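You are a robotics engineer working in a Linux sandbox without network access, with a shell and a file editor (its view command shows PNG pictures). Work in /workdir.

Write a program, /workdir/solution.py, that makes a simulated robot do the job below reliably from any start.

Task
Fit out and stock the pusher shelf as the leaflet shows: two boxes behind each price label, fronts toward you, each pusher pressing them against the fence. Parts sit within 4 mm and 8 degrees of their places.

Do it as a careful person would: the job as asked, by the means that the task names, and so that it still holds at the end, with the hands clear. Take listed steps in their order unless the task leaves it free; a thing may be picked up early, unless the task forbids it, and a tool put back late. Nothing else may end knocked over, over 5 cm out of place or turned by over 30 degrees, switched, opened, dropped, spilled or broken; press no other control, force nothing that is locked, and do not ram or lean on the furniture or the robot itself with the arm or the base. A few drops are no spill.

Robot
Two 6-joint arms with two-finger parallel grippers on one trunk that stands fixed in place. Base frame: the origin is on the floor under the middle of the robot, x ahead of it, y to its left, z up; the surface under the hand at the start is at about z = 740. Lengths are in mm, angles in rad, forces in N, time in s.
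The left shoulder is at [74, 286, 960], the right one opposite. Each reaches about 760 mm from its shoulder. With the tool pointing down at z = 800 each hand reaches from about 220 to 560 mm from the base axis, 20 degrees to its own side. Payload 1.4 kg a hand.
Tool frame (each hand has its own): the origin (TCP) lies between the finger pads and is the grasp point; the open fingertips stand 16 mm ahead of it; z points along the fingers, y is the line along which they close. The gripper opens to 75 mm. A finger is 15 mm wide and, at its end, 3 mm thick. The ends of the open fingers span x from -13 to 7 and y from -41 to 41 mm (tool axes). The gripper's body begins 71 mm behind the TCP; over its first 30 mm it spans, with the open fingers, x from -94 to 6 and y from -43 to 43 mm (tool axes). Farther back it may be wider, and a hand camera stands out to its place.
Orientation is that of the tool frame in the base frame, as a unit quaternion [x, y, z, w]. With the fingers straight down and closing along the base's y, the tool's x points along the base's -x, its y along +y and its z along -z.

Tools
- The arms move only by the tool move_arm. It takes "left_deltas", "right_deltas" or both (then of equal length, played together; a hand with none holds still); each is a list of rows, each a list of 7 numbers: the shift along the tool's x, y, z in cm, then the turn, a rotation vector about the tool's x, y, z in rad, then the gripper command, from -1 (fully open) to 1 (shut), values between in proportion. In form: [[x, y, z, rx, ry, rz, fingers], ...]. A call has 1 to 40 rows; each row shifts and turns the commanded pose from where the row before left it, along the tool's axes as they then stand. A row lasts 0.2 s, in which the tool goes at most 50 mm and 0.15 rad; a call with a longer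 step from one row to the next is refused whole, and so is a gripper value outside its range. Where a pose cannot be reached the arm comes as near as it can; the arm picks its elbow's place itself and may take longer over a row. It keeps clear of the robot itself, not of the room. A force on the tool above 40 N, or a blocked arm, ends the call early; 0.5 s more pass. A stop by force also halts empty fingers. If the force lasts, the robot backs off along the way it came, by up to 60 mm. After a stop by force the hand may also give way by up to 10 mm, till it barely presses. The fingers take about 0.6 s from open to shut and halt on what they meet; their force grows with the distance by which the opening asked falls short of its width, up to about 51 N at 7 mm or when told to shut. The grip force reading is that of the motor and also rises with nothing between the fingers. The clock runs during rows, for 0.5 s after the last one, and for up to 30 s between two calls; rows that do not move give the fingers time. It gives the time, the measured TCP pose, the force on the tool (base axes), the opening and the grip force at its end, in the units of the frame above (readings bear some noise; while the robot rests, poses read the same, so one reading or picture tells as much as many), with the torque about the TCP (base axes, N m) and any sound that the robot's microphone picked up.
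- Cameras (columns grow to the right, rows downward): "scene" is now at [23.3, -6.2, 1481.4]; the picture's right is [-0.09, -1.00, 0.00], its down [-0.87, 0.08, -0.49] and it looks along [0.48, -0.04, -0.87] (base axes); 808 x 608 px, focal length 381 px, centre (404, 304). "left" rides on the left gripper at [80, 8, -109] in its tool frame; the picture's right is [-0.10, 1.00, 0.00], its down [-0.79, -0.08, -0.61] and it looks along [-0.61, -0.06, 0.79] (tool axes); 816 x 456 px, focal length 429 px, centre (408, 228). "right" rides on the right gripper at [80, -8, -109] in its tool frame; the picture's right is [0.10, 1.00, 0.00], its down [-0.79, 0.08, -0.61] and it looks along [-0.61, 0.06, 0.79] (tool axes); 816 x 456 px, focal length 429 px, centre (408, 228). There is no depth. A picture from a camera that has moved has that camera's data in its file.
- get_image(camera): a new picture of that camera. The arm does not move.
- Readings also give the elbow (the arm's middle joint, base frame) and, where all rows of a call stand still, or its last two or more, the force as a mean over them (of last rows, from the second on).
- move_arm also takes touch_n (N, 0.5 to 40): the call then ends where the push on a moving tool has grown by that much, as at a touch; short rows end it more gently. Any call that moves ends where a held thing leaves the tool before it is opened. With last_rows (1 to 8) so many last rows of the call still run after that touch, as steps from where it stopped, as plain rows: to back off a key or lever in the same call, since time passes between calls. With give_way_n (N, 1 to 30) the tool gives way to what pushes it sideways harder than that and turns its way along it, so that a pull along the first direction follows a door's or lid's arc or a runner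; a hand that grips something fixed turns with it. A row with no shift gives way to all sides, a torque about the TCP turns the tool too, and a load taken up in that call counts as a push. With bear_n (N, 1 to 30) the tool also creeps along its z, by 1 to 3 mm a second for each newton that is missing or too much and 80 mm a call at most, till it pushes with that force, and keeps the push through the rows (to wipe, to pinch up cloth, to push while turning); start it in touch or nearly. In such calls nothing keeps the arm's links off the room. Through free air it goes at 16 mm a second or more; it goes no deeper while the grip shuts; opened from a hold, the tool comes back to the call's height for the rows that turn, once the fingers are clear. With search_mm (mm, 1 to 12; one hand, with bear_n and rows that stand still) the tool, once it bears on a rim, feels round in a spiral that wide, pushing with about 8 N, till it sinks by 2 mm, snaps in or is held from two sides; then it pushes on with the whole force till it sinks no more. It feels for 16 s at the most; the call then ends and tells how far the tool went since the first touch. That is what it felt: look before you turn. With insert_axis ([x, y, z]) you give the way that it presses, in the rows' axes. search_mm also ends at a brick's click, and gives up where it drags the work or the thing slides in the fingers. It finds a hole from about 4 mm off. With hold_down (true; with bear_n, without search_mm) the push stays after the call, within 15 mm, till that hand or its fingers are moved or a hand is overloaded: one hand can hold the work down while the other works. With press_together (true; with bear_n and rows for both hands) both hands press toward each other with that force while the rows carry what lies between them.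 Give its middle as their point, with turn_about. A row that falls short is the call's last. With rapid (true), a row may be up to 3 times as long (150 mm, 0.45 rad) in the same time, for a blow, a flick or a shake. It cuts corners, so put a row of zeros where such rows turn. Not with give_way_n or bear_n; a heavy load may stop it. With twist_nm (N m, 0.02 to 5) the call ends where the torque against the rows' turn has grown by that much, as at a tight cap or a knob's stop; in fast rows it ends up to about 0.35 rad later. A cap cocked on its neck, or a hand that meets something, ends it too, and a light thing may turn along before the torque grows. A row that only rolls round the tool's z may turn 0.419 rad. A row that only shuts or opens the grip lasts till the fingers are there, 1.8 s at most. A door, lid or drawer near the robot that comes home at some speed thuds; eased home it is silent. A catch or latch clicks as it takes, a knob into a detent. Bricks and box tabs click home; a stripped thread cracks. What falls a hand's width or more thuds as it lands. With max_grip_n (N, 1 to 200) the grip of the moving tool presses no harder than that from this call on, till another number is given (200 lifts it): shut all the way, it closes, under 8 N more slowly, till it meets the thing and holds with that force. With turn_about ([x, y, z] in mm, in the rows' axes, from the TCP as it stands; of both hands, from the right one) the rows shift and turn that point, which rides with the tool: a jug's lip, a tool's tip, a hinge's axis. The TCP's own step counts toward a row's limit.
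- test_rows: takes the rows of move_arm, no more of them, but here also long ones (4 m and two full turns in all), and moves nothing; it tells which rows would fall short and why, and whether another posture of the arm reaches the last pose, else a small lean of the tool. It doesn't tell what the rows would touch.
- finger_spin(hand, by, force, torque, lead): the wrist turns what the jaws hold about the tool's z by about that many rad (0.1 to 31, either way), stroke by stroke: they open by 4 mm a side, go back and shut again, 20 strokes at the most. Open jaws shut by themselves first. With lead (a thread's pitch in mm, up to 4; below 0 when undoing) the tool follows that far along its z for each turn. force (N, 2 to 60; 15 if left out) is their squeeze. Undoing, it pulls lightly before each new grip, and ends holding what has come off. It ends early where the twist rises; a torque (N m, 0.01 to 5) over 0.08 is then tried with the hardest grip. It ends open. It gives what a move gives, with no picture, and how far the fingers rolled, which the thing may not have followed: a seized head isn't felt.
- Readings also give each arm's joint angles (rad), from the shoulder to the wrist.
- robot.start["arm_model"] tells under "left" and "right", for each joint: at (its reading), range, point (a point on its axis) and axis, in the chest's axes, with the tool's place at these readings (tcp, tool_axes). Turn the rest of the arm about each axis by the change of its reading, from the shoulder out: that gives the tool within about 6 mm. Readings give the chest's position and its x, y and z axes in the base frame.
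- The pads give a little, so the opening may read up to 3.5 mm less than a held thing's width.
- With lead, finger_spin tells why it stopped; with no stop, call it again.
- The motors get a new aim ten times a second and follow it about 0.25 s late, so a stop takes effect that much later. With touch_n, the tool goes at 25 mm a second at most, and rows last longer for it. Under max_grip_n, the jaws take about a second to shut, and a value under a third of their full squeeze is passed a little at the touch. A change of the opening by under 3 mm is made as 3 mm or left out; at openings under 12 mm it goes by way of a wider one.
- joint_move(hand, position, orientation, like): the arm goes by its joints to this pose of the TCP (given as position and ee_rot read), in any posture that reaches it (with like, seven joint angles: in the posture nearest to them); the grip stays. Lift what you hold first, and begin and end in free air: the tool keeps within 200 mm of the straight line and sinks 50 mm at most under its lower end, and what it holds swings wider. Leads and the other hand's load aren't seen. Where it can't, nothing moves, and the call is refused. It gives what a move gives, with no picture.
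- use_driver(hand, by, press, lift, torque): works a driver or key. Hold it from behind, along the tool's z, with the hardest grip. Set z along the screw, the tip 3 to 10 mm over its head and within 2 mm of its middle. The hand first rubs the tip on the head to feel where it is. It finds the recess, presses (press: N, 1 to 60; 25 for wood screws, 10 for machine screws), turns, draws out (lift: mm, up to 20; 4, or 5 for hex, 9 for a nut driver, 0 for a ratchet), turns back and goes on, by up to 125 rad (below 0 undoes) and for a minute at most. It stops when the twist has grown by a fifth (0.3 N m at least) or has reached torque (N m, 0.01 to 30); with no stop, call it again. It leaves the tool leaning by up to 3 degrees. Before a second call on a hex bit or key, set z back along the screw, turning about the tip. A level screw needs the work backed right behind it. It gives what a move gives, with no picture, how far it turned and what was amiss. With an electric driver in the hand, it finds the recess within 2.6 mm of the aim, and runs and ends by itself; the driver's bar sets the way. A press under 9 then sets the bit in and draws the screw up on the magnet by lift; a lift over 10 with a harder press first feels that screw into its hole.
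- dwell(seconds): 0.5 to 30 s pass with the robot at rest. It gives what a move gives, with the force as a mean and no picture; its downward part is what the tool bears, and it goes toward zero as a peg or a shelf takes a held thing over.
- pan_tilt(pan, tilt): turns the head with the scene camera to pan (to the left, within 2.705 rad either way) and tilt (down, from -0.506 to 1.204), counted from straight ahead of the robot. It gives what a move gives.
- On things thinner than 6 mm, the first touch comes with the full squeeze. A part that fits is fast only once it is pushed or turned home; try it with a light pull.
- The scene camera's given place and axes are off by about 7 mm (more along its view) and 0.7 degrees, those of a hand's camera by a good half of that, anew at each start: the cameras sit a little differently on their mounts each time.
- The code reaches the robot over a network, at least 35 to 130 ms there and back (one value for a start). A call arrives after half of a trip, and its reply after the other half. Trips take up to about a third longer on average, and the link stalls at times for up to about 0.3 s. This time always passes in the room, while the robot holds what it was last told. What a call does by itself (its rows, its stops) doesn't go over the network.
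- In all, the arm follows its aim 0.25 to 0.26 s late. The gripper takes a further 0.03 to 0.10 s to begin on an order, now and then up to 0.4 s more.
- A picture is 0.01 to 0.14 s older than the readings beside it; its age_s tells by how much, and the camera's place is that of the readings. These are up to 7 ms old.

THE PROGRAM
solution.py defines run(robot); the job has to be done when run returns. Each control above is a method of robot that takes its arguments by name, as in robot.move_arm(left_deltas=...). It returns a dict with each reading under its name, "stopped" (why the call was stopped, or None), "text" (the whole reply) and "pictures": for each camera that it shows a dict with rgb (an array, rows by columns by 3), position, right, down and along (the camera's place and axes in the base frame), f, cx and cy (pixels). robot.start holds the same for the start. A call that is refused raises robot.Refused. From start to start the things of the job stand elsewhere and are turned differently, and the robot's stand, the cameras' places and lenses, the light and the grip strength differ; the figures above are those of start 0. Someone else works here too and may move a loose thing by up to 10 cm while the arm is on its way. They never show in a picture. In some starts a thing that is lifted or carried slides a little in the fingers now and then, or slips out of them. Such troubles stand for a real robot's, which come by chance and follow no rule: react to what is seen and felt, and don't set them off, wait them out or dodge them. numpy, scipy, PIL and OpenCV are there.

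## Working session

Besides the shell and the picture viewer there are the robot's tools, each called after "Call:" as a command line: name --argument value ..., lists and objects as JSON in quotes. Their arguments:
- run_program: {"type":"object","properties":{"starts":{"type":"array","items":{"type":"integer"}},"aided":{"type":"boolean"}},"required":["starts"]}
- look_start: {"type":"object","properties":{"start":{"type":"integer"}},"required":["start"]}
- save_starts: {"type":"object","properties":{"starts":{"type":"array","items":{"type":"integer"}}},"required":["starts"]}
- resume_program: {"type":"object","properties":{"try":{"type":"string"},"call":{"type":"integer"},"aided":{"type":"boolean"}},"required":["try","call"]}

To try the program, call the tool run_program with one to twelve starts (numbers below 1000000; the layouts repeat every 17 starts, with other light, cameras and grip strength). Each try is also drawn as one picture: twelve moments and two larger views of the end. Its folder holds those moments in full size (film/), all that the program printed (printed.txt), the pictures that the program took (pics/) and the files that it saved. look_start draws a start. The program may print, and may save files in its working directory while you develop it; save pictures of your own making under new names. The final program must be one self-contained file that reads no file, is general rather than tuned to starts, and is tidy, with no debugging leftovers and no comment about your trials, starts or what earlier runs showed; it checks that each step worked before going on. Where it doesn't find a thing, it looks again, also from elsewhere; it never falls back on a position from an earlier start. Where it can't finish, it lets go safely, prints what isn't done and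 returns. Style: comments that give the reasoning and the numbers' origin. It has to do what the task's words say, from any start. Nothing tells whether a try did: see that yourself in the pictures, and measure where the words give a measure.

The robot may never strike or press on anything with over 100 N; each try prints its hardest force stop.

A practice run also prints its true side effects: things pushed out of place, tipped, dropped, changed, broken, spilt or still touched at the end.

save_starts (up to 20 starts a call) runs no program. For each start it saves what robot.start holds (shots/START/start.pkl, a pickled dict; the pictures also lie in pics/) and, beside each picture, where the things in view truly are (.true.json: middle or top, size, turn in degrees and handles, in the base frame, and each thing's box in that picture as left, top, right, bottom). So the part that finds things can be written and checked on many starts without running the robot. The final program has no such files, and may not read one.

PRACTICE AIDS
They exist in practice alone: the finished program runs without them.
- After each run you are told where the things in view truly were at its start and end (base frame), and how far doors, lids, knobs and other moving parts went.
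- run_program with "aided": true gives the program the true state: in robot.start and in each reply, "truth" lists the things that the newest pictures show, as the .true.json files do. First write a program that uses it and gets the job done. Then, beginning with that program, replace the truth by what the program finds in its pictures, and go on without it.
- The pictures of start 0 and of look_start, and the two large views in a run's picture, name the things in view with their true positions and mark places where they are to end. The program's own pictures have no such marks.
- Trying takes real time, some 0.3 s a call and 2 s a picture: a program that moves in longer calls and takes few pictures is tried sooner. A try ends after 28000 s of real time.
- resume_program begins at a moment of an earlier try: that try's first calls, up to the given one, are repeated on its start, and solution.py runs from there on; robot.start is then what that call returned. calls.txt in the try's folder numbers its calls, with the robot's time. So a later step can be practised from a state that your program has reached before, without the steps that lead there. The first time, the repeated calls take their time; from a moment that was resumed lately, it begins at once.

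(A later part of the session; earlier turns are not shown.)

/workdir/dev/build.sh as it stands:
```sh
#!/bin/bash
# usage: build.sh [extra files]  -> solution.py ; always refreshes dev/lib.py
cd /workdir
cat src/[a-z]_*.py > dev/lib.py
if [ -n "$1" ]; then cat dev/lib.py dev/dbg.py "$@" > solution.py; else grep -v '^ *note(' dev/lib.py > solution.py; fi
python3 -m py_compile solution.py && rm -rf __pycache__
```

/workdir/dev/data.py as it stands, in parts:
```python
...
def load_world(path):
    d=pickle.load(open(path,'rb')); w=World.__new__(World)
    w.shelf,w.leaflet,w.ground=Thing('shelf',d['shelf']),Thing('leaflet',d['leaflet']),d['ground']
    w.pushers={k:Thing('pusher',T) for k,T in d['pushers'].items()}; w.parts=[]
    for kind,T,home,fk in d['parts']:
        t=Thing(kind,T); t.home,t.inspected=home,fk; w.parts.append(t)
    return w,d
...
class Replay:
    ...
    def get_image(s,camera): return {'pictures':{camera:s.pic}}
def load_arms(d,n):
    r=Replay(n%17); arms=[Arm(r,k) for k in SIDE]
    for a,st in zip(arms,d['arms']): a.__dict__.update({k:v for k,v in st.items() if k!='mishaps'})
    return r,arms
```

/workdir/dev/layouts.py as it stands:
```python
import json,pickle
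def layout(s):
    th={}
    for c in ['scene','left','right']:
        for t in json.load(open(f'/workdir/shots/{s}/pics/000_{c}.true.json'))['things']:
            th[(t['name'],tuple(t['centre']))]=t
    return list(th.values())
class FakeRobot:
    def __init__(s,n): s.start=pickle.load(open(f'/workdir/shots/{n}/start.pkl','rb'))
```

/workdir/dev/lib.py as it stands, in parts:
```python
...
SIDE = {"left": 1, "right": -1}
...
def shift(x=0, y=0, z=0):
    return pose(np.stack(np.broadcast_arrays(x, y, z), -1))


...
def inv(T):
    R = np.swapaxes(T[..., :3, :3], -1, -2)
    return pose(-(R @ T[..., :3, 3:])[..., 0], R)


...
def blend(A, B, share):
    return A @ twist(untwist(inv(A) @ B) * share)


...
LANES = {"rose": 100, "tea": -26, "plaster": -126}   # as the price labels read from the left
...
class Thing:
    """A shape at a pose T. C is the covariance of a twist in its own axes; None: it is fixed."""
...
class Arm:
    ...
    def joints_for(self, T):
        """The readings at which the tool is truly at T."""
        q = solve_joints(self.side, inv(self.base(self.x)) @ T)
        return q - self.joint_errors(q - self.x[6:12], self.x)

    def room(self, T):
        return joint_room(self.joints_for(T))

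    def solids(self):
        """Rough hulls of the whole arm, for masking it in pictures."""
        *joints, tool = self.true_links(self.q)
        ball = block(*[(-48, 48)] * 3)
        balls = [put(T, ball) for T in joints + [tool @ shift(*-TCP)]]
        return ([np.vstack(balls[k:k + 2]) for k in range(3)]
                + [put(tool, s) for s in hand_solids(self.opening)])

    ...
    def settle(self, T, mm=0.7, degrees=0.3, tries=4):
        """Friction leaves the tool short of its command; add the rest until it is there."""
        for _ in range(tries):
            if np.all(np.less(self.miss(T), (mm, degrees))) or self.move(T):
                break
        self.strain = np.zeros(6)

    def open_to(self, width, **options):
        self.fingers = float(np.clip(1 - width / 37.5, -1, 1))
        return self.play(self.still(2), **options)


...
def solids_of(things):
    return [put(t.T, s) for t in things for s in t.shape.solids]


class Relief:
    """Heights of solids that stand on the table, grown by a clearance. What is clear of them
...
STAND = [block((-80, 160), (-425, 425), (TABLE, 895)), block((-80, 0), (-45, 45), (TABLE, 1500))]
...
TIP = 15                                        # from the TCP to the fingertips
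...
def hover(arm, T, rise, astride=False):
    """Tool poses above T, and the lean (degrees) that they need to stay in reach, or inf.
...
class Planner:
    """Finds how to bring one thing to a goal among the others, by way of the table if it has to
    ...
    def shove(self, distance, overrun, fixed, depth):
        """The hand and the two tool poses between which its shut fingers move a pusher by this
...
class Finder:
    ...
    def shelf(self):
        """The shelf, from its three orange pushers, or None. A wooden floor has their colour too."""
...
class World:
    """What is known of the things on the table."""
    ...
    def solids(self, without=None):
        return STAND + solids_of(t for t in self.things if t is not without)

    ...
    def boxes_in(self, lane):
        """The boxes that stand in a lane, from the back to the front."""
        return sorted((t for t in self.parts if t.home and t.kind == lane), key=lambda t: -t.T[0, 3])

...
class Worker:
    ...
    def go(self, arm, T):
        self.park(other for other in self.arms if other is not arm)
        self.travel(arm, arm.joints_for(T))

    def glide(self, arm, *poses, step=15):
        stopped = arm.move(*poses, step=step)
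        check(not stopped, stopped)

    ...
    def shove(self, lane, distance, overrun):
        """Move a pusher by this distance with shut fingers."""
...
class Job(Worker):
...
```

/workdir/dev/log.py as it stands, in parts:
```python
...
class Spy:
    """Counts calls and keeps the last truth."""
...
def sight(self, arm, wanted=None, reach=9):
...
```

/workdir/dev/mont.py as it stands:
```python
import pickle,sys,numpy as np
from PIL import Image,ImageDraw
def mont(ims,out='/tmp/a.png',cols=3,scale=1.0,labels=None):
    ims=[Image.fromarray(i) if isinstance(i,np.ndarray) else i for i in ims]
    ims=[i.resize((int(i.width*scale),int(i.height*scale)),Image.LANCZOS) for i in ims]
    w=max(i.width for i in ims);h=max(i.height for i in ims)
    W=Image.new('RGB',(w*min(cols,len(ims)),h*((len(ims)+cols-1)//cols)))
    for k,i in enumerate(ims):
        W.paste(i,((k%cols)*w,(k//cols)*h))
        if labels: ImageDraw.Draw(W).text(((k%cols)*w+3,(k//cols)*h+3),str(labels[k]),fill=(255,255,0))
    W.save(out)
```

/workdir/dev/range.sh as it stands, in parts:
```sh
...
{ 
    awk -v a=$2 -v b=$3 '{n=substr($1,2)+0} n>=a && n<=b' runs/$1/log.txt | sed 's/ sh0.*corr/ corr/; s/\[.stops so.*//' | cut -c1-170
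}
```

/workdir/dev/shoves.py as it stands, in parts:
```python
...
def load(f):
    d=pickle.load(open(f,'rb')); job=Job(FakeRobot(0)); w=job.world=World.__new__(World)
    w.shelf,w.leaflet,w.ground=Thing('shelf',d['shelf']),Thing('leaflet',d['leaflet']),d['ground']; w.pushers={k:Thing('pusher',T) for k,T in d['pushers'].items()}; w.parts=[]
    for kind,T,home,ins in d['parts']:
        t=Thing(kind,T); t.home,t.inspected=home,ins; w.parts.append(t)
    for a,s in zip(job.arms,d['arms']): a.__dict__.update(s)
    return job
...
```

Call:
run_program --starts '[166,167,168,169,170,171,172,173,174,175,176,181]' --aided true

```text
start 166: the program ran to its end; ended at 1088 s after 769 calls; force stops 0; side effects: none; picture: runs/046_start166/film.png
truly, at the start (base frame, mm): shelf divider middle [423.0, -276.0, 773.0], turned -84.0 degrees; shelf divider middle [413.0, -325.0, 773.0], turned -92.0 degrees; shelf divider middle [421.0, -410.0, 773.0], turned -105.0 degrees; shelf divider middle [252.0, -491.0, 773.0], turned -92.0 degrees; front fence middle [265.0, -46.0, 763.0], turned -88.0 degrees; rose soap box middle [252.0, 217.0, 781.0], turned -92.0 degrees; rose soap box middle [384.0, 210.0, 781.0], turned -91.0 degrees; tea soap box middle [323.0, 230.0, 781.0], turned -92.0 degrees; tea soap box middle [498.0, 257.0, 781.0], turned 2.0 degrees; plaster box middle [210.0, 339.0, 785.0], turned -85.0 degrees; plaster box middle [282.0, 387.0, 785.0], turned -115.0 degrees; price strip middle [222.0, -129.0, 755.0], turned -88.0 degrees; left pusher middle [356.0, 50.0, 788.0], slid to -0.0 (shut 0.0, open 135.0); middle pusher middle [356.0, -76.0, 788.0], slid to -0.0 (shut 0.0, open 135.0); right pusher middle [356.0, -176.0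, 788.0], slid to -0.0 (shut 0.0, open 135.0); leaflet middle [688.0, -49.0, 873.0], turned -93.0 degrees
truly, at the end (base frame, mm): shelf divider middle [430.0, -213.0, 783.0], turned -90.0 degrees; shelf divider middle [430.0, -13.0, 783.0], turned -90.0 degrees; shelf divider middle [430.0, 113.0, 783.0], turned -90.0 degrees; shelf divider middle [430.0, -139.0, 783.0], turned -90.0 degrees; front fence middle [336.0, -51.0, 773.0], turned -90.0 degrees; rose soap box middle [359.0, 47.0, 803.0], turned -90.0 degrees; rose soap box middle [402.0, 49.0, 803.0], turned -90.0 degrees; tea soap box middle [401.0, -75.0, 803.0], turned -90.0 degrees; tea soap box middle [359.0, -79.0, 803.0], turned -90.0 degrees; plaster box middle [398.0, -174.0, 807.0], turned -90.0 degrees; plaster box middle [358.0, -178.0, 807.0], turned -90.0 degrees; price strip middle [315.0, -50.0, 765.0], turned -90.0 degrees
truly, parts that move: left pusher slides from 0 (shut) to 135 (open) mm: -0 at the start, -0 to 135 on the way, 76.5 at the end; middle pusher slides from 0 (shut) to 135 (open) mm: -0 at the start, -0 to 135 on the way, 76.5 at the end; right pusher slides from 0 (shut) to 135 (open) mm: -0 at the start, -0 to 135 on the way, 72.4 at the end
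back tea box: the tea is not where it was
The shelf is fitted out and stocked.
real 1302 cpu 193 calls 769

start 167: the program ran to its end; ended at 1317 s after 915 calls; force stops 0; side effects: none; picture: runs/046_start167/film.png
truly, at the start (base frame, mm): shelf divider middle [436.0, -138.0, 773.0], turned -87.0 degrees; shelf divider middle [428.0, -197.0, 773.0], turned -76.0 degrees; shelf divider middle [395.0, -262.0, 773.0], turned -94.0 degrees; shelf divider middle [448.0, -340.0, 773.0], turned -114.0 degrees; front fence middle [367.0, 89.0, 763.0], turned -94.0 degrees; rose soap box middle [356.0, 361.0, 781.0], turned -95.0 degrees; rose soap box middle [497.0, 391.0, 781.0], turned -86.0 degrees; tea soap box middle [420.0, 367.0, 781.0], turned -90.0 degrees; tea soap box middle [663.0, 441.0, 781.0], turned 104.0 degrees; plaster box middle [420.0, 527.0, 785.0], turned 150.0 degrees; plaster box middle [519.0, 520.0, 785.0], turned -117.0 degrees; price strip middle [286.0, 44.0, 755.0], turned 91.0 degrees; left pusher middle [456.0, 200.0, 788.0], slid to -0.0 (shut 0.0, open 135.0); middle pusher middle [456.0, 74.0, 788.0], slid to -0.0 (shut 0.0, open 135.0); right pusher middle [456.0, -26.0, 788.0], slid to -0.0 (shut 0.0, open 135.0)
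truly, at the end (base frame, mm): shelf divider middle [530.0, 263.0, 783.0], turned -90.0 degrees; shelf divider middle [530.0, -63.0, 783.0], turned -90.0 degrees; shelf divider middle [531.0, 137.0, 783.0], turned 90.0 degrees; shelf divider middle [530.0, 11.0, 783.0], turned -90.0 degrees; front fence middle [436.0, 99.0, 773.0], turned 90.0 degrees; rose soap box middle [460.0, 201.0, 803.0], turned -90.0 degrees; rose soap box middle [502.0, 200.0, 803.0], turned -90.0 degrees; tea soap box middle [459.0, 75.0, 803.0], turned -90.0 degrees; tea soap box middle [501.0, 73.0, 803.0], turned -90.0 degrees; plaster box middle [458.0, -27.0, 807.0], turned -90.0 degrees; plaster box middle [498.0, -23.0, 807.0], turned -90.0 degrees; price strip middle [415.0, 100.0, 765.0], turned -90.0 degrees
truly, parts that move: left pusher slides from 0 (shut) to 135 (open) mm: -0 at the start, -0 to 135 on the way, 76.5 at the end; middle pusher slides from 0 (shut) to 135 (open) mm: -0 at the start, -0 to 135 on the way, 76.5 at the end; right pusher slides from 0 (shut) to 135 (open) mm: -0 at the start, -0 to 135 on the way, 72.4 at the end
front rose box: the rose is not where it was
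The shelf is fitted out and stocked.
real 1527 cpu 242 calls 915

start 168: the program ran to its end; ended at 1406 s after 988 calls; force stops 0; side effects: none; picture: runs/046_start168/film.png
truly, at the start (base frame, mm): shelf divider middle [444.0, -190.0, 773.0], turned -85.0 degrees; shelf divider middle [494.0, -260.0, 773.0], turned -94.0 degrees; shelf divider middle [338.0, -315.0, 773.0], turned -89.0 degrees; shelf divider middle [311.0, -392.0, 773.0], turned -99.0 degrees; front fence middle [313.0, 114.0, 763.0], turned -90.0 degrees; rose soap box middle [247.0, 232.0, 781.0], turned -92.0 degrees; rose soap box middle [472.0, 341.0, 781.0], turned -84.0 degrees; tea soap box middle [376.0, 320.0, 781.0], turned 103.0 degrees; tea soap box middle [558.0, 330.0, 781.0], turned -67.0 degrees; plaster box middle [322.0, 474.0, 785.0], turned 159.0 degrees; plaster box middle [483.0, 505.0, 785.0], turned -101.0 degrees; price strip middle [267.0, -121.0, 755.0], turned 87.0 degrees; left pusher middle [406.0, 150.0, 788.0], slid to -0.0 (shut 0.0, open 135.0); middle pusher middle [406.0, 24.0, 788.0], slid to -0.0 (shut 0.0, open 135.0); right pusher middle [406.0, -76.0, 788.0], slid to -0.0 (shut 0.0, open 135.0)
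truly, at the end (base frame, mm): shelf divider middle [480.0, -39.0, 783.0], turned -90.0 degrees; shelf divider middle [480.0, 87.0, 783.0], turned -90.0 degrees; shelf divider middle [480.0, 213.0, 783.0], turned 90.0 degrees; shelf divider middle [479.0, -113.0, 783.0], turned -90.0 degrees; front fence middle [386.0, 50.0, 773.0], turned -90.0 degrees; rose soap box middle [409.0, 152.0, 803.0], turned -90.0 degrees; rose soap box middle [451.0, 149.0, 803.0], turned -90.0 degrees; tea soap box middle [409.0, 22.0, 803.0], turned -90.0 degrees; tea soap box middle [451.0, 26.0, 803.0], turned -90.0 degrees; plaster box middle [408.0, -77.0, 807.0], turned -90.0 degrees; plaster box middle [448.0, -76.0, 807.0], turned -90.0 degrees; price strip middle [365.0, 50.0, 765.0], turned -90.0 degrees
truly, parts that move: left pusher slides from 0 (shut) to 135 (open) mm: -0 at the start, -0 to 135 on the way, 76.5 at the end; middle pusher slides from 0 (shut) to 135 (open) mm: -0 at the start, -0 to 135 on the way, 76.5 at the end; right pusher slides from 0 (shut) to 135 (open) mm: -0 at the start, -0 to 135 on the way, 72.4 at the end
back tea box: the tea is not where it was
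back tea box: the way leads out of reach
The shelf is fitted out and stocked.
real 1588 cpu 259 calls 988

start 169: the program ran to its end; ended at 1392 s after 971 calls; force stops 0; side effects: none; picture: runs/046_start169/film.png
truly, at the start (base frame, mm): shelf divider middle [576.0, -256.0, 773.0], turned -91.0 degrees; shelf divider middle [557.0, -300.0, 773.0], turned -90.0 degrees; shelf divider middle [523.0, -355.0, 773.0], turned -105.0 degrees; shelf divider middle [577.0, -470.0, 773.0], turned -98.0 degrees; front fence middle [422.0, 17.0, 763.0], turned -90.0 degrees; rose soap box middle [372.0, 252.0, 781.0], turned -86.0 degrees; rose soap box middle [540.0, 315.0, 781.0], turned -89.0 degrees; tea soap box middle [459.0, 282.0, 781.0], turned 66.0 degrees; tea soap box middle [715.0, 287.0, 781.0], turned 87.0 degrees; plaster box middle [460.0, 452.0, 785.0], turned -124.0 degrees; plaster box middle [619.0, 385.0, 785.0], turned -122.0 degrees; price strip middle [362.0, -164.0, 755.0], turned -80.0 degrees; right pusher middle [506.0, -126.0, 788.0], slid to -0.0 (shut 0.0, open 135.0); middle pusher middle [506.0, -26.0, 788.0], slid to -0.0 (shut 0.0, open 135.0); left pusher middle [506.0, 100.0, 788.0], slid to -0.0 (shut 0.0, open 135.0)
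truly, at the end (base frame, mm): shelf divider middle [580.0, -163.0, 783.0], turned -90.0 degrees; shelf divider middle [580.0, -89.0, 783.0], turned -90.0 degrees; shelf divider middle [580.0, 163.0, 783.0], turned 90.0 degrees; shelf divider middle [580.0, 37.0, 783.0], turned -90.0 degrees; front fence middle [486.0, 0.0, 773.0], turned -90.0 degrees; rose soap box middle [509.0, 100.0, 803.0], turned -90.0 degrees; rose soap box middle [551.0, 98.0, 803.0], turned -90.0 degrees; tea soap box middle [509.0, -24.0, 803.0], turned -90.0 degrees; tea soap box middle [552.0, -28.0, 803.0], turned -90.0 degrees; plaster box middle [508.0, -129.0, 807.0], turned -90.0 degrees; plaster box middle [548.0, -124.0, 807.0], turned -90.0 degrees; price strip middle [465.0, 0.0, 765.0], turned -90.0 degrees
truly, parts that move: right pusher slides from 0 (shut) to 135 (open) mm: -0 at the start, -0 to 135 on the way, 72.4 at the end; middle pusher slides from 0 (shut) to 135 (open) mm: -0 at the start, -0 to 135 on the way, 76.5 at the end; left pusher slides from 0 (shut) to 135 (open) mm: -0 at the start, -0 to 135 on the way, 76.5 at the end
fence: the fence did not go down
back tea box: the fingers met something
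The shelf is fitted out and stocked.
real 1586 cpu 249 calls 971

start 170: the program ran to its end; ended at 1262 s after 830 calls; force stops 0; side effects: none; picture: runs/046_start170/film.png
truly, at the start (base frame, mm): shelf divider middle [461.0, -290.0, 773.0], turned -95.0 degrees; shelf divider middle [360.0, -353.0, 773.0], turned -80.0 degrees; shelf divider middle [430.0, -412.0, 773.0], turned -87.0 degrees; shelf divider middle [427.0, -508.0, 773.0], turned -80.0 degrees; front fence middle [381.0, -72.0, 763.0], turned -89.0 degrees; rose soap box middle [302.0, 168.0, 781.0], turned -88.0 degrees; rose soap box middle [491.0, 240.0, 781.0], turned -101.0 degrees; tea soap box middle [377.0, 250.0, 781.0], turned -82.0 degrees; tea soap box middle [641.0, 254.0, 781.0], turned 92.0 degrees; plaster box middle [431.0, 363.0, 785.0], turned -84.0 degrees; plaster box middle [555.0, 397.0, 785.0], turned -116.0 degrees; price strip middle [314.0, -143.0, 755.0], turned -95.0 degrees; right pusher middle [456.0, -176.0, 788.0], slid to -0.0 (shut 0.0, open 135.0); middle pusher middle [456.0, -76.0, 788.0], slid to -0.0 (shut 0.0, open 135.0); left pusher middle [456.0, 50.0, 788.0], slid to -0.0 (shut 0.0, open 135.0)
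truly, at the end (base frame, mm): shelf divider middle [530.0, -13.0, 783.0], turned -90.0 degrees; shelf divider middle [529.0, -213.0, 783.0], turned -90.0 degrees; shelf divider middle [530.0, -139.0, 783.0], turned -90.0 degrees; shelf divider middle [530.0, 113.0, 783.0], turned -90.0 degrees; front fence middle [436.0, -51.0, 773.0], turned -90.0 degrees; rose soap box middle [460.0, 48.0, 803.0], turned -90.0 degrees; rose soap box middle [502.0, 49.0, 803.0], turned -90.0 degrees; tea soap box middle [459.0, -78.0, 803.0], turned -90.0 degrees; tea soap box middle [501.0, -76.0, 803.0], turned -90.0 degrees; plaster box middle [458.0, -176.0, 807.0], turned -90.0 degrees; plaster box middle [498.0, -175.0, 807.0], turned -90.0 degrees; price strip middle [415.0, -50.0, 765.0], turned -90.0 degrees
truly, parts that move: right pusher slides from 0 (shut) to 135 (open) mm: -0 at the start, -0 to 135 on the way, 72.4 at the end; middle pusher slides from 0 (shut) to 135 (open) mm: -0 at the start, -0 to 135 on the way, 76.5 at the end; left pusher slides from 0 (shut) to 135 (open) mm: -0 at the start, -0 to 135 on the way, 76.5 at the end
The shelf is fitted out and stocked.
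real 1474 cpu 242 calls 830

start 171: the program ran to its end; ended at 1397 s after 905 calls; force stops 0; side effects: none; picture: runs/046_start171/film.png
truly, at the start (base frame, mm): shelf divider middle [525.0, -135.0, 773.0], turned -105.0 degrees; shelf divider middle [586.0, -219.0, 773.0], turned -88.0 degrees; shelf divider middle [408.0, -242.0, 773.0], turned -68.0 degrees; shelf divider middle [585.0, -344.0, 773.0], turned -90.0 degrees; front fence middle [392.0, 151.0, 763.0], turned -87.0 degrees; rose soap box middle [369.0, 401.0, 781.0], turned -62.0 degrees; rose soap box middle [562.0, 401.0, 781.0], turned -89.0 degrees; tea soap box middle [470.0, 364.0, 781.0], turned -80.0 degrees; tea soap box middle [662.0, 416.0, 781.0], turned -60.0 degrees; plaster box middle [446.0, 546.0, 785.0], turned -114.0 degrees; plaster box middle [567.0, 565.0, 785.0], turned -87.0 degrees; price strip middle [334.0, 14.0, 755.0], turned 87.0 degrees; right pusher middle [506.0, -26.0, 788.0], slid to -0.0 (shut 0.0, open 135.0); middle pusher middle [506.0, 74.0, 788.0], slid to -0.0 (shut 0.0, open 135.0); left pusher middle [506.0, 200.0, 788.0], slid to -0.0 (shut 0.0, open 135.0)
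truly, at the end (base frame, mm): shelf divider middle [580.0, 263.0, 783.0], turned -90.0 degrees; shelf divider middle [580.0, -63.0, 783.0], turned -90.0 degrees; shelf divider middle [580.0, 137.0, 783.0], turned 90.0 degrees; shelf divider middle [580.0, 11.0, 783.0], turned -90.0 degrees; front fence middle [486.0, 99.0, 773.0], turned 90.0 degrees; rose soap box middle [510.0, 202.0, 803.0], turned -90.0 degrees; rose soap box middle [552.0, 199.0, 803.0], turned -90.0 degrees; tea soap box middle [509.0, 76.0, 803.0], turned -90.0 degrees; tea soap box middle [552.0, 76.0, 803.0], turned -90.0 degrees; plaster box middle [508.0, -29.0, 807.0], turned -90.0 degrees; plaster box middle [548.0, -24.0, 807.0], turned -90.0 degrees; price strip middle [465.0, 100.0, 765.0], turned -90.0 degrees
truly, parts that move: right pusher slides from 0 (shut) to 135 (open) mm: -0 at the start, -0 to 135 on the way, 72.4 at the end; middle pusher slides from 0 (shut) to 135 (open) mm: -0 at the start, -0 to 134.9 on the way, 76.5 at the end; left pusher slides from 0 (shut) to 135 (open) mm: -0 at the start, -0 to 135 on the way, 76.5 at the end
The shelf is fitted out and stocked.
real 1546 cpu 259 calls 905

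start 172: the program ran to its end; ended at 1191 s after 827 calls; force stops 0; side effects: none; picture: runs/046_start172/film.png
truly, at the start (base frame, mm): shelf divider middle [434.0, -164.0, 773.0], turned -87.0 degrees; shelf divider middle [300.0, -256.0, 773.0], turned -102.0 degrees; shelf divider middle [502.0, -287.0, 773.0], turned -92.0 degrees; shelf divider middle [508.0, -402.0, 773.0], turned -114.0 degrees; front fence middle [295.0, 124.0, 763.0], turned -87.0 degrees; rose soap box middle [269.0, 379.0, 781.0], turned -89.0 degrees; rose soap box middle [441.0, 330.0, 781.0], turned -83.0 degrees; tea soap box middle [359.0, 316.0, 781.0], turned -88.0 degrees; tea soap box middle [553.0, 352.0, 781.0], turned -92.0 degrees; plaster box middle [362.0, 482.0, 785.0], turned -91.0 degrees; plaster box middle [485.0, 474.0, 785.0], turned -94.0 degrees; price strip middle [235.0, -26.0, 755.0], turned -89.0 degrees; right pusher middle [406.0, -76.0, 788.0], slid to -0.0 (shut 0.0, open 135.0); left pusher middle [406.0, 150.0, 788.0], slid to -0.0 (shut 0.0, open 135.0); middle pusher middle [406.0, 24.0, 788.0], slid to -0.0 (shut 0.0, open 135.0); leaflet middle [737.0, -17.0, 873.0], turned -89.0 degrees
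truly, at the end (base frame, mm): shelf divider middle [480.0, 213.0, 783.0], turned -90.0 degrees; shelf divider middle [480.0, -113.0, 783.0], turned -90.0 degrees; shelf divider middle [480.0, -39.0, 783.0], turned -90.0 degrees; shelf divider middle [480.0, 87.0, 783.0], turned -90.0 degrees; front fence middle [386.0, 50.0, 773.0], turned -90.0 degrees; rose soap box middle [451.0, 149.0, 803.0], turned -90.0 degrees; rose soap box middle [409.0, 151.0, 803.0], turned -90.0 degrees; tea soap box middle [452.0, 22.0, 803.0], turned -90.0 degrees; tea soap box middle [409.0, 25.0, 803.0], turned -90.0 degrees; plaster box middle [408.0, -79.0, 807.0], turned -90.0 degrees; plaster box middle [448.0, -78.0, 807.0], turned -90.0 degrees; price strip middle [365.0, 50.0, 765.0], turned -90.0 degrees
truly, parts that move: right pusher slides from 0 (shut) to 135 (open) mm: -0 at the start, -0 to 134.9 on the way, 72.4 at the end; left pusher slides from 0 (shut) to 135 (open) mm: -0 at the start, -0 to 135 on the way, 76.5 at the end; middle pusher slides from 0 (shut) to 135 (open) mm: -0 at the start, -0 to 135 on the way, 76.5 at the end
front tea box: the tea is not where it was
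The shelf is fitted out and stocked.
real 1429 cpu 225 calls 827

start 173: the program ran to its end; ended at 1506 s after 973 calls; force stops 0; side effects: none; picture: runs/046_start173/film.png
truly, at the start (base frame, mm): shelf divider middle [545.0, -296.0, 773.0], turned -85.0 degrees; shelf divider middle [365.0, -318.0, 773.0], turned -98.0 degrees; shelf divider middle [412.0, -394.0, 773.0], turned -86.0 degrees; shelf divider middle [379.0, -481.0, 773.0], turned -80.0 degrees; front fence middle [351.0, -8.0, 763.0], turned -89.0 degrees; rose soap box middle [329.0, 241.0, 781.0], turned -94.0 degrees; rose soap box middle [525.0, 220.0, 781.0], turned -95.0 degrees; tea soap box middle [418.0, 240.0, 781.0], turned -114.0 degrees; tea soap box middle [657.0, 222.0, 781.0], turned -121.0 degrees; plaster box middle [411.0, 422.0, 785.0], turned -75.0 degrees; plaster box middle [530.0, 347.0, 785.0], turned 21.0 degrees; price strip middle [268.0, 162.0, 755.0], turned 90.0 degrees; middle pusher middle [456.0, -76.0, 788.0], slid to -0.0 (shut 0.0, open 135.0); right pusher middle [456.0, -176.0, 788.0], slid to -0.0 (shut 0.0, open 135.0); left pusher middle [456.0, 50.0, 788.0], slid to -0.0 (shut 0.0, open 135.0)
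truly, at the end (base frame, mm): shelf divider middle [530.0, -13.0, 783.0], turned -90.0 degrees; shelf divider middle [529.0, -213.0, 783.0], turned -90.0 degrees; shelf divider middle [530.0, 113.0, 783.0], turned -90.0 degrees; shelf divider middle [530.0, -139.0, 783.0], turned -90.0 degrees; front fence middle [436.0, -50.0, 773.0], turned -90.0 degrees; rose soap box middle [460.0, 50.0, 803.0], turned -90.0 degrees; rose soap box middle [502.0, 49.0, 803.0], turned -90.0 degrees; tea soap box middle [459.0, -78.0, 803.0], turned -90.0 degrees; tea soap box middle [501.0, -79.0, 803.0], turned -90.0 degrees; plaster box middle [458.0, -179.0, 807.0], turned -90.0 degrees; plaster box middle [498.0, -177.0, 807.0], turned -90.0 degrees; price strip middle [415.0, -50.0, 765.0], turned -90.0 degrees
truly, parts that move: middle pusher slides from 0 (shut) to 135 (open) mm: -0 at the start, -0 to 134.6 on the way, 76.5 at the end; right pusher slides from 0 (shut) to 135 (open) mm: -0 at the start, -0 to 134.6 on the way, 72.4 at the end; left pusher slides from 0 (shut) to 135 (open) mm: -0 at the start, -0 to 135 on the way, 76.5 at the end
divider 1: the way leads out of reach
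The shelf is fitted out and stocked.
real 1722 cpu 326 calls 973

start 174: the program ran to its end; ended at 1245 s after 817 calls; force stops 0; side effects: none; picture: runs/046_start174/film.png
truly, at the start (base frame, mm): shelf divider middle [497.0, -237.0, 773.0], turned -86.0 degrees; shelf divider middle [379.0, -295.0, 773.0], turned -85.0 degrees; shelf divider middle [375.0, -359.0, 773.0], turned -76.0 degrees; shelf divider middle [570.0, -402.0, 773.0], turned -102.0 degrees; front fence middle [356.0, -29.0, 763.0], turned -86.0 degrees; rose soap box middle [310.0, 300.0, 781.0], turned -89.0 degrees; rose soap box middle [507.0, 259.0, 781.0], turned -97.0 degrees; tea soap box middle [429.0, 261.0, 781.0], turned -77.0 degrees; tea soap box middle [601.0, 355.0, 781.0], turned -77.0 degrees; plaster box middle [436.0, 406.0, 785.0], turned -96.0 degrees; plaster box middle [518.0, 384.0, 785.0], turned -62.0 degrees; price strip middle [288.0, 6.0, 755.0], turned -94.0 degrees; right pusher middle [456.0, -126.0, 788.0], slid to -0.0 (shut 0.0, open 135.0); middle pusher middle [456.0, -26.0, 788.0], slid to -0.0 (shut 0.0, open 135.0); left pusher middle [456.0, 100.0, 788.0], slid to -0.0 (shut 0.0, open 135.0)
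truly, at the end (base frame, mm): shelf divider middle [530.0, 37.0, 783.0], turned -90.0 degrees; shelf divider middle [530.0, -163.0, 783.0], turned -90.0 degrees; shelf divider middle [530.0, 163.0, 783.0], turned 90.0 degrees; shelf divider middle [530.0, -89.0, 783.0], turned -90.0 degrees; front fence middle [436.0, 0.0, 773.0], turned -90.0 degrees; rose soap box middle [501.0, 100.0, 803.0], turned -90.0 degrees; rose soap box middle [459.0, 101.0, 803.0], turned -90.0 degrees; tea soap box middle [459.0, -25.0, 803.0], turned -90.0 degrees; tea soap box middle [501.0, -25.0, 803.0], turned -90.0 degrees; plaster box middle [498.0, -123.0, 807.0], turned -90.0 degrees; plaster box middle [458.0, -125.0, 807.0], turned -90.0 degrees; price strip middle [415.0, 0.0, 765.0], turned -90.0 degrees
truly, parts that move: right pusher slides from 0 (shut) to 135 (open) mm: -0 at the start, -0 to 135 on the way, 72.4 at the end; middle pusher slides from 0 (shut) to 135 (open) mm: -0 at the start, -0 to 135 on the way, 76.5 at the end; left pusher slides from 0 (shut) to 135 (open) mm: -0 at the start, -0 to 134.9 on the way, 76.5 at the end
The shelf is fitted out and stocked.
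real 1400 cpu 215 calls 817

start 175: the program ran to its end; ended at 1294 s after 884 calls; force stops 0; side effects: none; picture: runs/046_start175/film.png
truly, at the start (base frame, mm): shelf divider middle [566.0, -184.0, 773.0], turned -104.0 degrees; shelf divider middle [432.0, -254.0, 773.0], turned -97.0 degrees; shelf divider middle [526.0, -300.0, 773.0], turned -90.0 degrees; shelf divider middle [605.0, -410.0, 773.0], turned -96.0 degrees; front fence middle [384.0, -28.0, 763.0], turned -90.0 degrees; rose soap box middle [367.0, 363.0, 781.0], turned -85.0 degrees; rose soap box middle [559.0, 320.0, 781.0], turned 91.0 degrees; tea soap box middle [448.0, 318.0, 781.0], turned -93.0 degrees; tea soap box middle [670.0, 322.0, 781.0], turned -82.0 degrees; plaster box middle [437.0, 506.0, 785.0], turned -78.0 degrees; plaster box middle [631.0, 444.0, 785.0], turned -91.0 degrees; price strip middle [323.0, 117.0, 755.0], turned 84.0 degrees; right pusher middle [506.0, -76.0, 788.0], slid to -0.0 (shut 0.0, open 135.0); middle pusher middle [506.0, 24.0, 788.0], slid to -0.0 (shut 0.0, open 135.0); left pusher middle [506.0, 150.0, 788.0], slid to -0.0 (shut 0.0, open 135.0)
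truly, at the end (base frame, mm): shelf divider middle [580.0, -113.0, 783.0], turned -90.0 degrees; shelf divider middle [580.0, 213.0, 783.0], turned 90.0 degrees; shelf divider middle [580.0, -39.0, 783.0], turned -90.0 degrees; shelf divider middle [580.0, 87.0, 783.0], turned -90.0 degrees; front fence middle [486.0, 49.0, 773.0], turned 90.0 degrees; rose soap box middle [509.0, 152.0, 803.0], turned -90.0 degrees; rose soap box middle [552.0, 148.0, 803.0], turned -90.0 degrees; tea soap box middle [509.0, 25.0, 803.0], turned -90.0 degrees; tea soap box middle [551.0, 26.0, 803.0], turned -90.0 degrees; plaster box middle [508.0, -76.0, 807.0], turned -90.0 degrees; plaster box middle [548.0, -75.0, 807.0], turned -90.0 degrees; price strip middle [465.0, 50.0, 765.0], turned -90.0 degrees
truly, parts that move: right pusher slides from 0 (shut) to 135 (open) mm: -0 at the start, -0 to 135 on the way, 72.4 at the end; middle pusher slides from 0 (shut) to 135 (open) mm: -0 at the start, -0 to 134.8 on the way, 76.5 at the end; left pusher slides from 0 (shut) to 135 (open) mm: -0 at the start, -0 to 134.8 on the way, 76.5 at the end
The shelf is fitted out and stocked.
real 1540 cpu 251 calls 884

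start 176: the program ran to its end; ended at 1167 s after 810 calls; force stops 0; side effects: none; picture: runs/046_start176/film.png
truly, at the start (base frame, mm): shelf divider middle [426.0, -339.0, 773.0], turned -88.0 degrees; shelf divider middle [415.0, -406.0, 773.0], turned -91.0 degrees; shelf divider middle [501.0, -449.0, 773.0], turned -89.0 degrees; shelf divider middle [408.0, -548.0, 773.0], turned -101.0 degrees; front fence middle [371.0, -85.0, 763.0], turned -95.0 degrees; rose soap box middle [356.0, 204.0, 781.0], turned -90.0 degrees; rose soap box middle [491.0, 166.0, 781.0], turned -94.0 degrees; tea soap box middle [428.0, 206.0, 781.0], turned -90.0 degrees; tea soap box middle [596.0, 205.0, 781.0], turned 68.0 degrees; plaster box middle [435.0, 356.0, 785.0], turned -76.0 degrees; plaster box middle [621.0, 337.0, 785.0], turned -100.0 degrees; price strip middle [327.0, -62.0, 755.0], turned -90.0 degrees; right pusher middle [456.0, -226.0, 788.0], slid to -0.0 (shut 0.0, open 135.0); middle pusher middle [456.0, -126.0, 788.0], slid to -0.0 (shut 0.0, open 135.0); left pusher middle [456.0, 0.0, 788.0], slid to -0.0 (shut 0.0, open 135.0)
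truly, at the end (base frame, mm): shelf divider middle [529.0, -263.0, 783.0], turned -90.0 degrees; shelf divider middle [530.0, -189.0, 783.0], turned -90.0 degrees; shelf divider middle [530.0, 63.0, 783.0], turned -90.0 degrees; shelf divider middle [530.0, -63.0, 783.0], turned -90.0 degrees; front fence middle [436.0, -101.0, 773.0], turned -90.0 degrees; rose soap box middle [501.0, -3.0, 803.0], turned -90.0 degrees; rose soap box middle [459.0, -2.0, 803.0], turned -90.0 degrees; tea soap box middle [459.0, -124.0, 803.0], turned -90.0 degrees; tea soap box middle [501.0, -126.0, 803.0], turned -90.0 degrees; plaster box middle [458.0, -226.0, 807.0], turned -90.0 degrees; plaster box middle [498.0, -226.0, 807.0], turned -90.0 degrees; price strip middle [415.0, -100.0, 765.0], turned -90.0 degrees
truly, parts that move: right pusher slides from 0 (shut) to 135 (open) mm: -0 at the start, -0 to 135 on the way, 72.4 at the end; middle pusher slides from 0 (shut) to 135 (open) mm: -0 at the start, -0 to 134.6 on the way, 76.5 at the end; left pusher slides from 0 (shut) to 135 (open) mm: -0 at the start, -0 to 135 on the way, 76.5 at the end
The shelf is fitted out and stocked.
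real 1380 cpu 215 calls 810

start 181: the program ran to its end; ended at 1455 s after 929 calls; force stops 0; side effects: none; picture: runs/046_start181/film.png
truly, at the start (base frame, mm): shelf divider middle [460.0, -208.0, 773.0], turned -92.0 degrees; shelf divider middle [495.0, -247.0, 773.0], turned -93.0 degrees; shelf divider middle [451.0, -305.0, 773.0], turned -102.0 degrees; shelf divider middle [505.0, -381.0, 773.0], turned -99.0 degrees; front fence middle [407.0, 22.0, 763.0], turned -85.0 degrees; rose soap box middle [364.0, 312.0, 781.0], turned -105.0 degrees; rose soap box middle [548.0, 319.0, 781.0], turned -96.0 degrees; tea soap box middle [455.0, 322.0, 781.0], turned -75.0 degrees; tea soap box middle [668.0, 318.0, 781.0], turned -13.0 degrees; plaster box middle [365.0, 475.0, 785.0], turned -60.0 degrees; plaster box middle [534.0, 455.0, 785.0], turned -63.0 degrees; price strip middle [332.0, 39.0, 755.0], turned -91.0 degrees; right pusher middle [506.0, -76.0, 788.0], slid to -0.0 (shut 0.0, open 135.0); middle pusher middle [506.0, 24.0, 788.0], slid to -0.0 (shut 0.0, open 135.0); left pusher middle [506.0, 150.0, 788.0], slid to -0.0 (shut 0.0, open 135.0)
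truly, at the end (base frame, mm): shelf divider middle [580.0, 87.0, 783.0], turned 90.0 degrees; shelf divider middle [579.0, -113.0, 783.0], turned -90.0 degrees; shelf divider middle [580.0, 213.0, 783.0], turned 90.0 degrees; shelf divider middle [580.0, -39.0, 783.0], turned -90.0 degrees; front fence middle [486.0, 50.0, 773.0], turned -90.0 degrees; rose soap box middle [551.0, 153.0, 803.0], turned -90.0 degrees; rose soap box middle [509.0, 151.0, 803.0], turned -90.0 degrees; tea soap box middle [509.0, 24.0, 803.0], turned -90.0 degrees; tea soap box middle [551.0, 26.0, 803.0], turned -90.0 degrees; plaster box middle [508.0, -79.0, 807.0], turned -90.0 degrees; plaster box middle [548.0, -78.0, 807.0], turned -90.0 degrees; price strip middle [465.0, 50.0, 765.0], turned -90.0 degrees
truly, parts that move: right pusher slides from 0 (shut) to 135 (open) mm: -0 at the start, -0 to 135 on the way, 72.4 at the end; middle pusher slides from 0 (shut) to 135 (open) mm: -0 at the start, -0 to 134.6 on the way, 76.5 at the end; left pusher slides from 0 (shut) to 135 (open) mm: -0 at the start, -0 to 135 on the way, 76.5 at the end
release the rose pusher: the pusher is still locked
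release the rose pusher: the pusher is still locked
release the tea pusher: the pusher is still locked
The shelf is fitted out and stocked.
real 1619 cpu 283 calls 929
```

```bash
cd /workdir; n=$(grep -n "STEP release" runs/046_start181/log.txt | head -1 | cut -d: -f1); tail -n +$n runs/046_start181/log.txt | grep -v "rss\|RESTING" | sed 's/ sh0.*corr/ corr/' | cut -c1-150 | head -60; grep -c . /dev/null; for r in runs/04[3-6]*; do c=$(grep -c "release" $r/printed.txt); [ $c -gt 0 ] && echo $r $(( ${r##*start} % 17 )) $(grep "^release" $r/printed.txt | cut -d' ' -f3 | tr '\n' ' '); done
```

```text
[824 1274] STEP release the rose pusher
[830 1285]   look l corr [ 3.93  2.39 -0.08 -0.15  0.3  -0.09]  w=0.0
[834 1290] shove left [ 0.56 -0.42 -0.46]
[838 1296]   OFF tea back tea box true-est [-6.1 -1.2  1.7] dyaw -0.1 tilt 0 (est 1)
[838 1296] survey: pushers [np.float64(134.5), np.float64(134.5), np.float64(134.5)] missing []
[839 1296]   OFF tea back tea box true-est [-6.1 -1.2  1.7] dyaw -0.1 tilt 0 (est 1)
[839 1296] survey: pushers [np.float64(134.5), np.float64(134.5), np.float64(134.5)] missing []
[839 1296] STEP release the rose pusher
[844 1308]   look l corr [-1.64  0.2  -0.22 -0.27 -0.1   0.27]  w=0.0
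[848 1313] shove left [ 1.86 -0.48  2.02]
[852 1320]   OFF tea back tea box true-est [-5.8  1.   1.6] dyaw -0.4 tilt 0 (est 1)
[852 1320] survey: pushers [np.float64(134.5), np.float64(134.5), np.float64(134.5)] missing []
[853 1320]   OFF tea back tea box true-est [-5.8  1.   1.6] dyaw -0.4 tilt 0 (est 1)
[853 1320] survey: pushers [np.float64(134.5), np.float64(134.5), np.float64(134.5)] missing []
[853 1320] STEP release the rose pusher
[858 1331]   look l corr [-1.19  0.    0.91 -0.07 -0.02  0.08]  w=0.0
[862 1338] shove left [4.67 0.36 4.48]
[863 1339] shove left [16.23 -2.22 18.73]
[864 1340] shove left [-16.98   3.35 -16.33]
[870 1350]   OFF tea back tea box true-est [-5.8  1.   1.6] dyaw -0.4 tilt 0 (est 1)
[870 1350] survey: pushers [np.float64(76.6), np.float64(134.5), np.float64(134.5)] missing []
[873 1354]   look l corr [-6.54 -2.48  1.18  0.06 -0.52 -0.15]  w=0.0
[873 1354] released 0.79 78 0.28
[876 1360]   OFF tea back tea box true-est [-4.8 -0.3  0.9] dyaw -0.3 tilt 0 (est 0)
[876 1360] survey: pushers [np.float64(76.6), np.float64(134.5), np.float64(134.5)] missing []
[876 1360] STEP release the tea pusher
[881 1371]   look l corr [ 0.5  -4.46 -2.75  0.37 -0.05  0.09]  w=0.0
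[883 1375] shove left [  0.83   2.48 -10.64]
[887 1383]   OFF tea back tea box true-est [-4.5  1.6  1.6] dyaw -0.0 tilt 0 (est 0)
[887 1383] survey: pushers [np.float64(76.6), np.float64(134.5), np.float64(134.5)] missing []
[888 1383]   OFF tea back tea box true-est [-4.5  1.6  1.6] dyaw -0.0 tilt 0 (est 0)
[888 1383] survey: pushers [np.float64(76.6), np.float64(134.5), np.float64(134.5)] missing []
[888 1383] STEP release the tea pusher
[893 1394]   look l corr [-1.18  3.17  1.65 -0.04  0.13 -0.08]  w=0.0
[897 1400] shove left [ 3.95  1.85 -1.22]
[898 1402] shove left [-3.51  2.11 -0.25]
[902 1410] survey: pushers [np.float64(76.6), np.float64(76.6), np.float64(134.5)] missing []
[905 1415]   look l corr [-0.88 -0.74  0.91  0.16 -0.06  0.02]  w=0.0
[905 1415] released 0.69 95 0.38
[908 1420]   OFF tea back tea box true-est [-4.2  0.8 -0.6] dyaw -0.2 tilt 0 (est 1)
[908 1420] survey: pushers [np.float64(76.6), np.float64(76.6), np.float64(134.5)] missing []
[908 1420] STEP release the plaster pusher
[914 1433]   look r corr [-0.73  0.51  0.54 -0.14 -0.19 -0.07]  w=0.0
[917 1437] shove right [ 3.75 -0.22  1.14]
[918 1438] shove right [-1.36 -0.27 -2.96]
[922 1444]   OFF tea back tea box true-est [-4.2  0.8 -0.6] dyaw -0.2 tilt 0 (est 1)
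[922 1444] survey: pushers [np.float64(76.6), np.float64(76.6), np.float64(72.6)] missing []
[925 1449]   look r corr [-0.3   0.94  0.28 -0.12 -0.17  0.06]  w=0.0
[925 1449] released 0.65 94 0.31
[929 1454] survey: pushers [np.float64(76.6), np.float64(76.6), np.float64(72.6)] missing []
0
runs/043_start130 11 rose rose
runs/044_start145 9
runs/044_start147 11 rose tea
runs/044_start152 16 tea
runs/045_start164 11 rose tea tea
runs/046_start181 11 rose rose tea
```

```bash
cd /workdir; ls runs/046_start181/s08*.pkl; sed -n 820,836p runs/046_start181/calls.txt | cut -c1-120; cat > /tmp/t.py <<'E'
exec(open('/workdir/dev/data.py').read())
w,d=load_world('/workdir/runs/046_start181/s0824.pkl'); r,arms=load_arms(d,181)
for lane in LANES:
    pusher=w.pushers[lane]
    fixed = Relief(STAND + solids_of(t for t in w.things if t is not pusher and t not in w.boxes_in(lane)))
    pl=Planner(arms,pusher,w.solids(without=pusher),w.ground)
    print(lane,[ (inv(w.shelf.T)@b.T)[0,3].round(1) for b in w.boxes_in(lane)])
    for depth in (20,12):
        p=pl.shove(-26,-20,fixed,depth)
        if not p: print(' ',depth,None); continue
        arm,a,b=p
        A,B=inv(pusher.T)@a@shift(z=TIP),inv(pusher.T)@b@shift(z=TIP)
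        print(' ',depth,arm.name,'tip',A[:3,3].round(1),B[:3,3].round(1),'z',A[:3,2].round(2),'x',A[:3,0].round(2),'room',arm.room(a).round(2),arm.joints_for(a).round(2))
E
OMP_NUM_THREADS=1 python3 /tmp/t.py
```

```text
runs/046_start181/s0824.pkl
runs/046_start181/s0838.pkl
runs/046_start181/s0839.pkl
runs/046_start181/s0852.pkl
runs/046_start181/s0853.pkl
runs/046_start181/s0870.pkl
runs/046_start181/s0876.pkl
runs/046_start181/s0887.pkl
runs/046_start181/s0888.pkl
820 1267.6 s get_image
821 1271.8 s move_arm
822 1272.7 s move_arm
823 1273.5 s move_arm
824 1273.6 s get_image
825 1278.5 s move_arm
826 1282.4 s move_arm
827 1283.2 s move_arm
828 1284.1 s move_arm
829 1284.9 s move_arm
830 1285.0 s get_image
831 1287.5 s move_arm
832 1288.3 s move_arm
833 1289.1 s move_arm
834 1290.3 s move_arm
835 1291.8 s move_arm
836 1295.7 s move_arm
rose [np.float64(67.7), np.float64(7.8)]
  20 left tip [28.   0.3 73.7] [-4.  -0.  73.7] z [ 0.45 -0.26 -0.85] x [-0.88 -0.   -0.47] room 0.26 [0.2  1.12 0.75 0.63 1.41 0.14]
  12 left tip [20.   0.2 81.7] [-12.   -0.1  81.7] z [ 0.21 -0.5  -0.84] x [ 0.37  0.84 -0.41] room 0.34 [ 0.19  1.06  0.83  0.79  1.11 -1.66]
tea [np.float64(68.1), np.float64(7.6)]
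  20 left tip [28.   0.3 73.7] [-4.  -0.  73.7] z [ 0.31 -0.5  -0.81] x [ 0.41  0.84 -0.36] room 0.22 [ 0.42  1.17  0.71  0.6   1.24 -1.45]
  12 left tip [22.   0.2 81.7] [-10.   -0.1  81.7] z [ 0.31 -0.5  -0.81] x [ 0.41  0.84 -0.36] room 0.28 [ 0.43  1.12  0.77  0.58  1.24 -1.45]
plaster [np.float64(70.7), np.float64(6.5)]
  20 right tip [26.   0.3 73.7] [-6.  -0.1 73.7] z [ 0.23  0.87 -0.44] x [ 0.08 -0.47 -0.88] room 0.13 [ 0.15  1.33  0.62  0.54  0.59 -0.98]
  12 right tip [22.   0.2 81.7] [-10.   -0.1  81.7] z [ 0.25  0.71 -0.66] x [ 0.49 -0.68 -0.54] room 0.23 [ 0.23  1.2   0.72  0.71  0.87 -1.55]
```

```bash
cd /workdir; cat > dev/relprobe.py <<'E'

import pickle
def restore(job, path):
    d = pickle.load(open(path, 'rb')); w = World.__new__(World)
    w.shelf, w.leaflet, w.ground = Thing('shelf', d['shelf']), Thing('leaflet', d['leaflet']), d['ground']
    w.pushers = {k: Thing('pusher', T) for k, T in d['pushers'].items()}; w.parts = []; w.unseen = []
    for kind, T, home, fk in d['parts']:
        t = Thing(kind, T); t.home, t.inspected = home, fk; w.parts.append(t)
    job.world = w; SPY.frame = d['frame']
    for a, st in zip(job.arms, d['arms']):
        a.__dict__.update(st)

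def run(robot):
    global SPY
    SPY = Spy(robot)
    start = dict(robot.start); start["pictures"] = {k: robot.get_image(camera=k)["pictures"][k] for k in SIDE}
    SPY.start = start
    job = Job(SPY); restore(job, '/workdir/runs/046_start181/s0824.pkl')
    world = job.world; lane = "rose"; pusher = world.pushers[lane]
    fixed = Relief(STAND + solids_of(t for t in world.things if t is not pusher and t not in world.boxes_in(lane)))
    arm, start, mark = Planner(job.arms, pusher, world.solids(without=pusher), world.ground).shove(-26, -20, fixed, 20)
    arm.open_to(0); job.go(arm, hover(arm, start, 35)[0]); job.sight(arm)
    job.glide(arm, start); arm.settle(start, 1.5, 1, 2)
    for k in range(9):
        T = blend(start, mark, k / 6)
        job.glide(arm, T, step=12)
        r = SPY.get_image(camera="left"); a = [t for t in r["truth"] if "left pusher" in t["name"]]
        r = SPY.get_image(camera="scene"); a += [t for t in r["truth"] if "left pusher" in t["name"]]
        print(k, (inv(pusher.T) @ arm.T @ shift(z=TIP))[:3, 3].round(1), a[:1], r["left_contact_force"])
E
dev/build.sh dev/log.py dev/relprobe.py
```

```text
(no output)
```

Call:
resume_program --try "046_start181" --call 824 --aided true

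```text
start 181: the program crashed; ended at 1291 s after 14 calls; force stops 0; side effects: none; picture: runs/047_start181/film.png
truly, at the start (base frame, mm): shelf divider middle [460.0, -208.0, 773.0], turned -92.0 degrees; shelf divider middle [495.0, -247.0, 773.0], turned -93.0 degrees; shelf divider middle [451.0, -305.0, 773.0], turned -102.0 degrees; shelf divider middle [505.0, -381.0, 773.0], turned -99.0 degrees; front fence middle [407.0, 22.0, 763.0], turned -85.0 degrees; rose soap box middle [364.0, 312.0, 781.0], turned -105.0 degrees; rose soap box middle [548.0, 319.0, 781.0], turned -96.0 degrees; tea soap box middle [455.0, 322.0, 781.0], turned -75.0 degrees; tea soap box middle [668.0, 318.0, 781.0], turned -13.0 degrees; plaster box middle [365.0, 475.0, 785.0], turned -60.0 degrees; plaster box middle [534.0, 455.0, 785.0], turned -63.0 degrees; price strip middle [332.0, 39.0, 755.0], turned -91.0 degrees; right pusher middle [506.0, -76.0, 788.0], slid to -0.0 (shut 0.0, open 135.0); middle pusher middle [506.0, 24.0, 788.0], slid to -0.0 (shut 0.0, open 135.0); left pusher middle [506.0, 150.0, 788.0], slid to -0.0 (shut 0.0, open 135.0)
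truly, at the end (base frame, mm): shelf divider middle [580.0, 87.0, 783.0], turned 90.0 degrees; shelf divider middle [580.0, -113.0, 783.0], turned -90.0 degrees; shelf divider middle [580.0, 213.0, 783.0], turned 90.0 degrees; shelf divider middle [580.0, -39.0, 783.0], turned -90.0 degrees; front fence middle [487.0, 50.0, 773.0], turned -90.0 degrees; rose soap box middle [573.0, 153.0, 803.0], turned -90.0 degrees; rose soap box middle [514.0, 151.0, 803.0], turned -90.0 degrees; tea soap box middle [513.0, 24.0, 803.0], turned -90.0 degrees; tea soap box middle [574.0, 27.0, 803.0], turned -90.0 degrees; plaster box middle [512.0, -79.0, 807.0], turned -91.0 degrees; plaster box middle [577.0, -78.0, 807.0], turned -91.0 degrees; price strip middle [465.0, 50.0, 765.0], turned -90.0 degrees; left pusher middle [640.0, 150.0, 788.0], slid to 134.6 (shut 0.0, open 135.0); middle pusher middle [640.0, 24.0, 788.0], slid to 134.6 (shut 0.0, open 135.0); leaflet middle [877.0, 164.0, 873.0], turned -84.0 degrees; right pusher middle [640.0, -76.0, 788.0], slid to 134.5 (shut 0.0, open 135.0)
truly, parts that move: right pusher slides from 0 (shut) to 135 (open) mm: -0 at the start, -0 to 135 on the way, 134.5 at the end; middle pusher slides from 0 (shut) to 135 (open) mm: -0 at the start, -0 to 134.6 on the way, 134.6 at the end; left pusher slides from 0 (shut) to 135 (open) mm: -0 at the start, -0 to 135 on the way, 134.6 at the end
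Traceback (most recent call last):
  File "solution.py", line 2493, in run
    print(k, (inv(pusher.T) @ arm.T @ shift(z=TIP))[:3, 3].round(1), a[:1], r["left_contact_force"])
                                                                            ~^^^^^^^^^^^^^^^^^^^^^^
KeyError: 'left_contact_force'
```

```bash
cd /workdir; sed -i 's/, a\[:1\], r\["left_contact_force"\])/, [(t["centre"][0]) for t in a])/' dev/relprobe.py; dev/build.sh dev/log.py dev/relprobe.py
```

```text
(no output)
```

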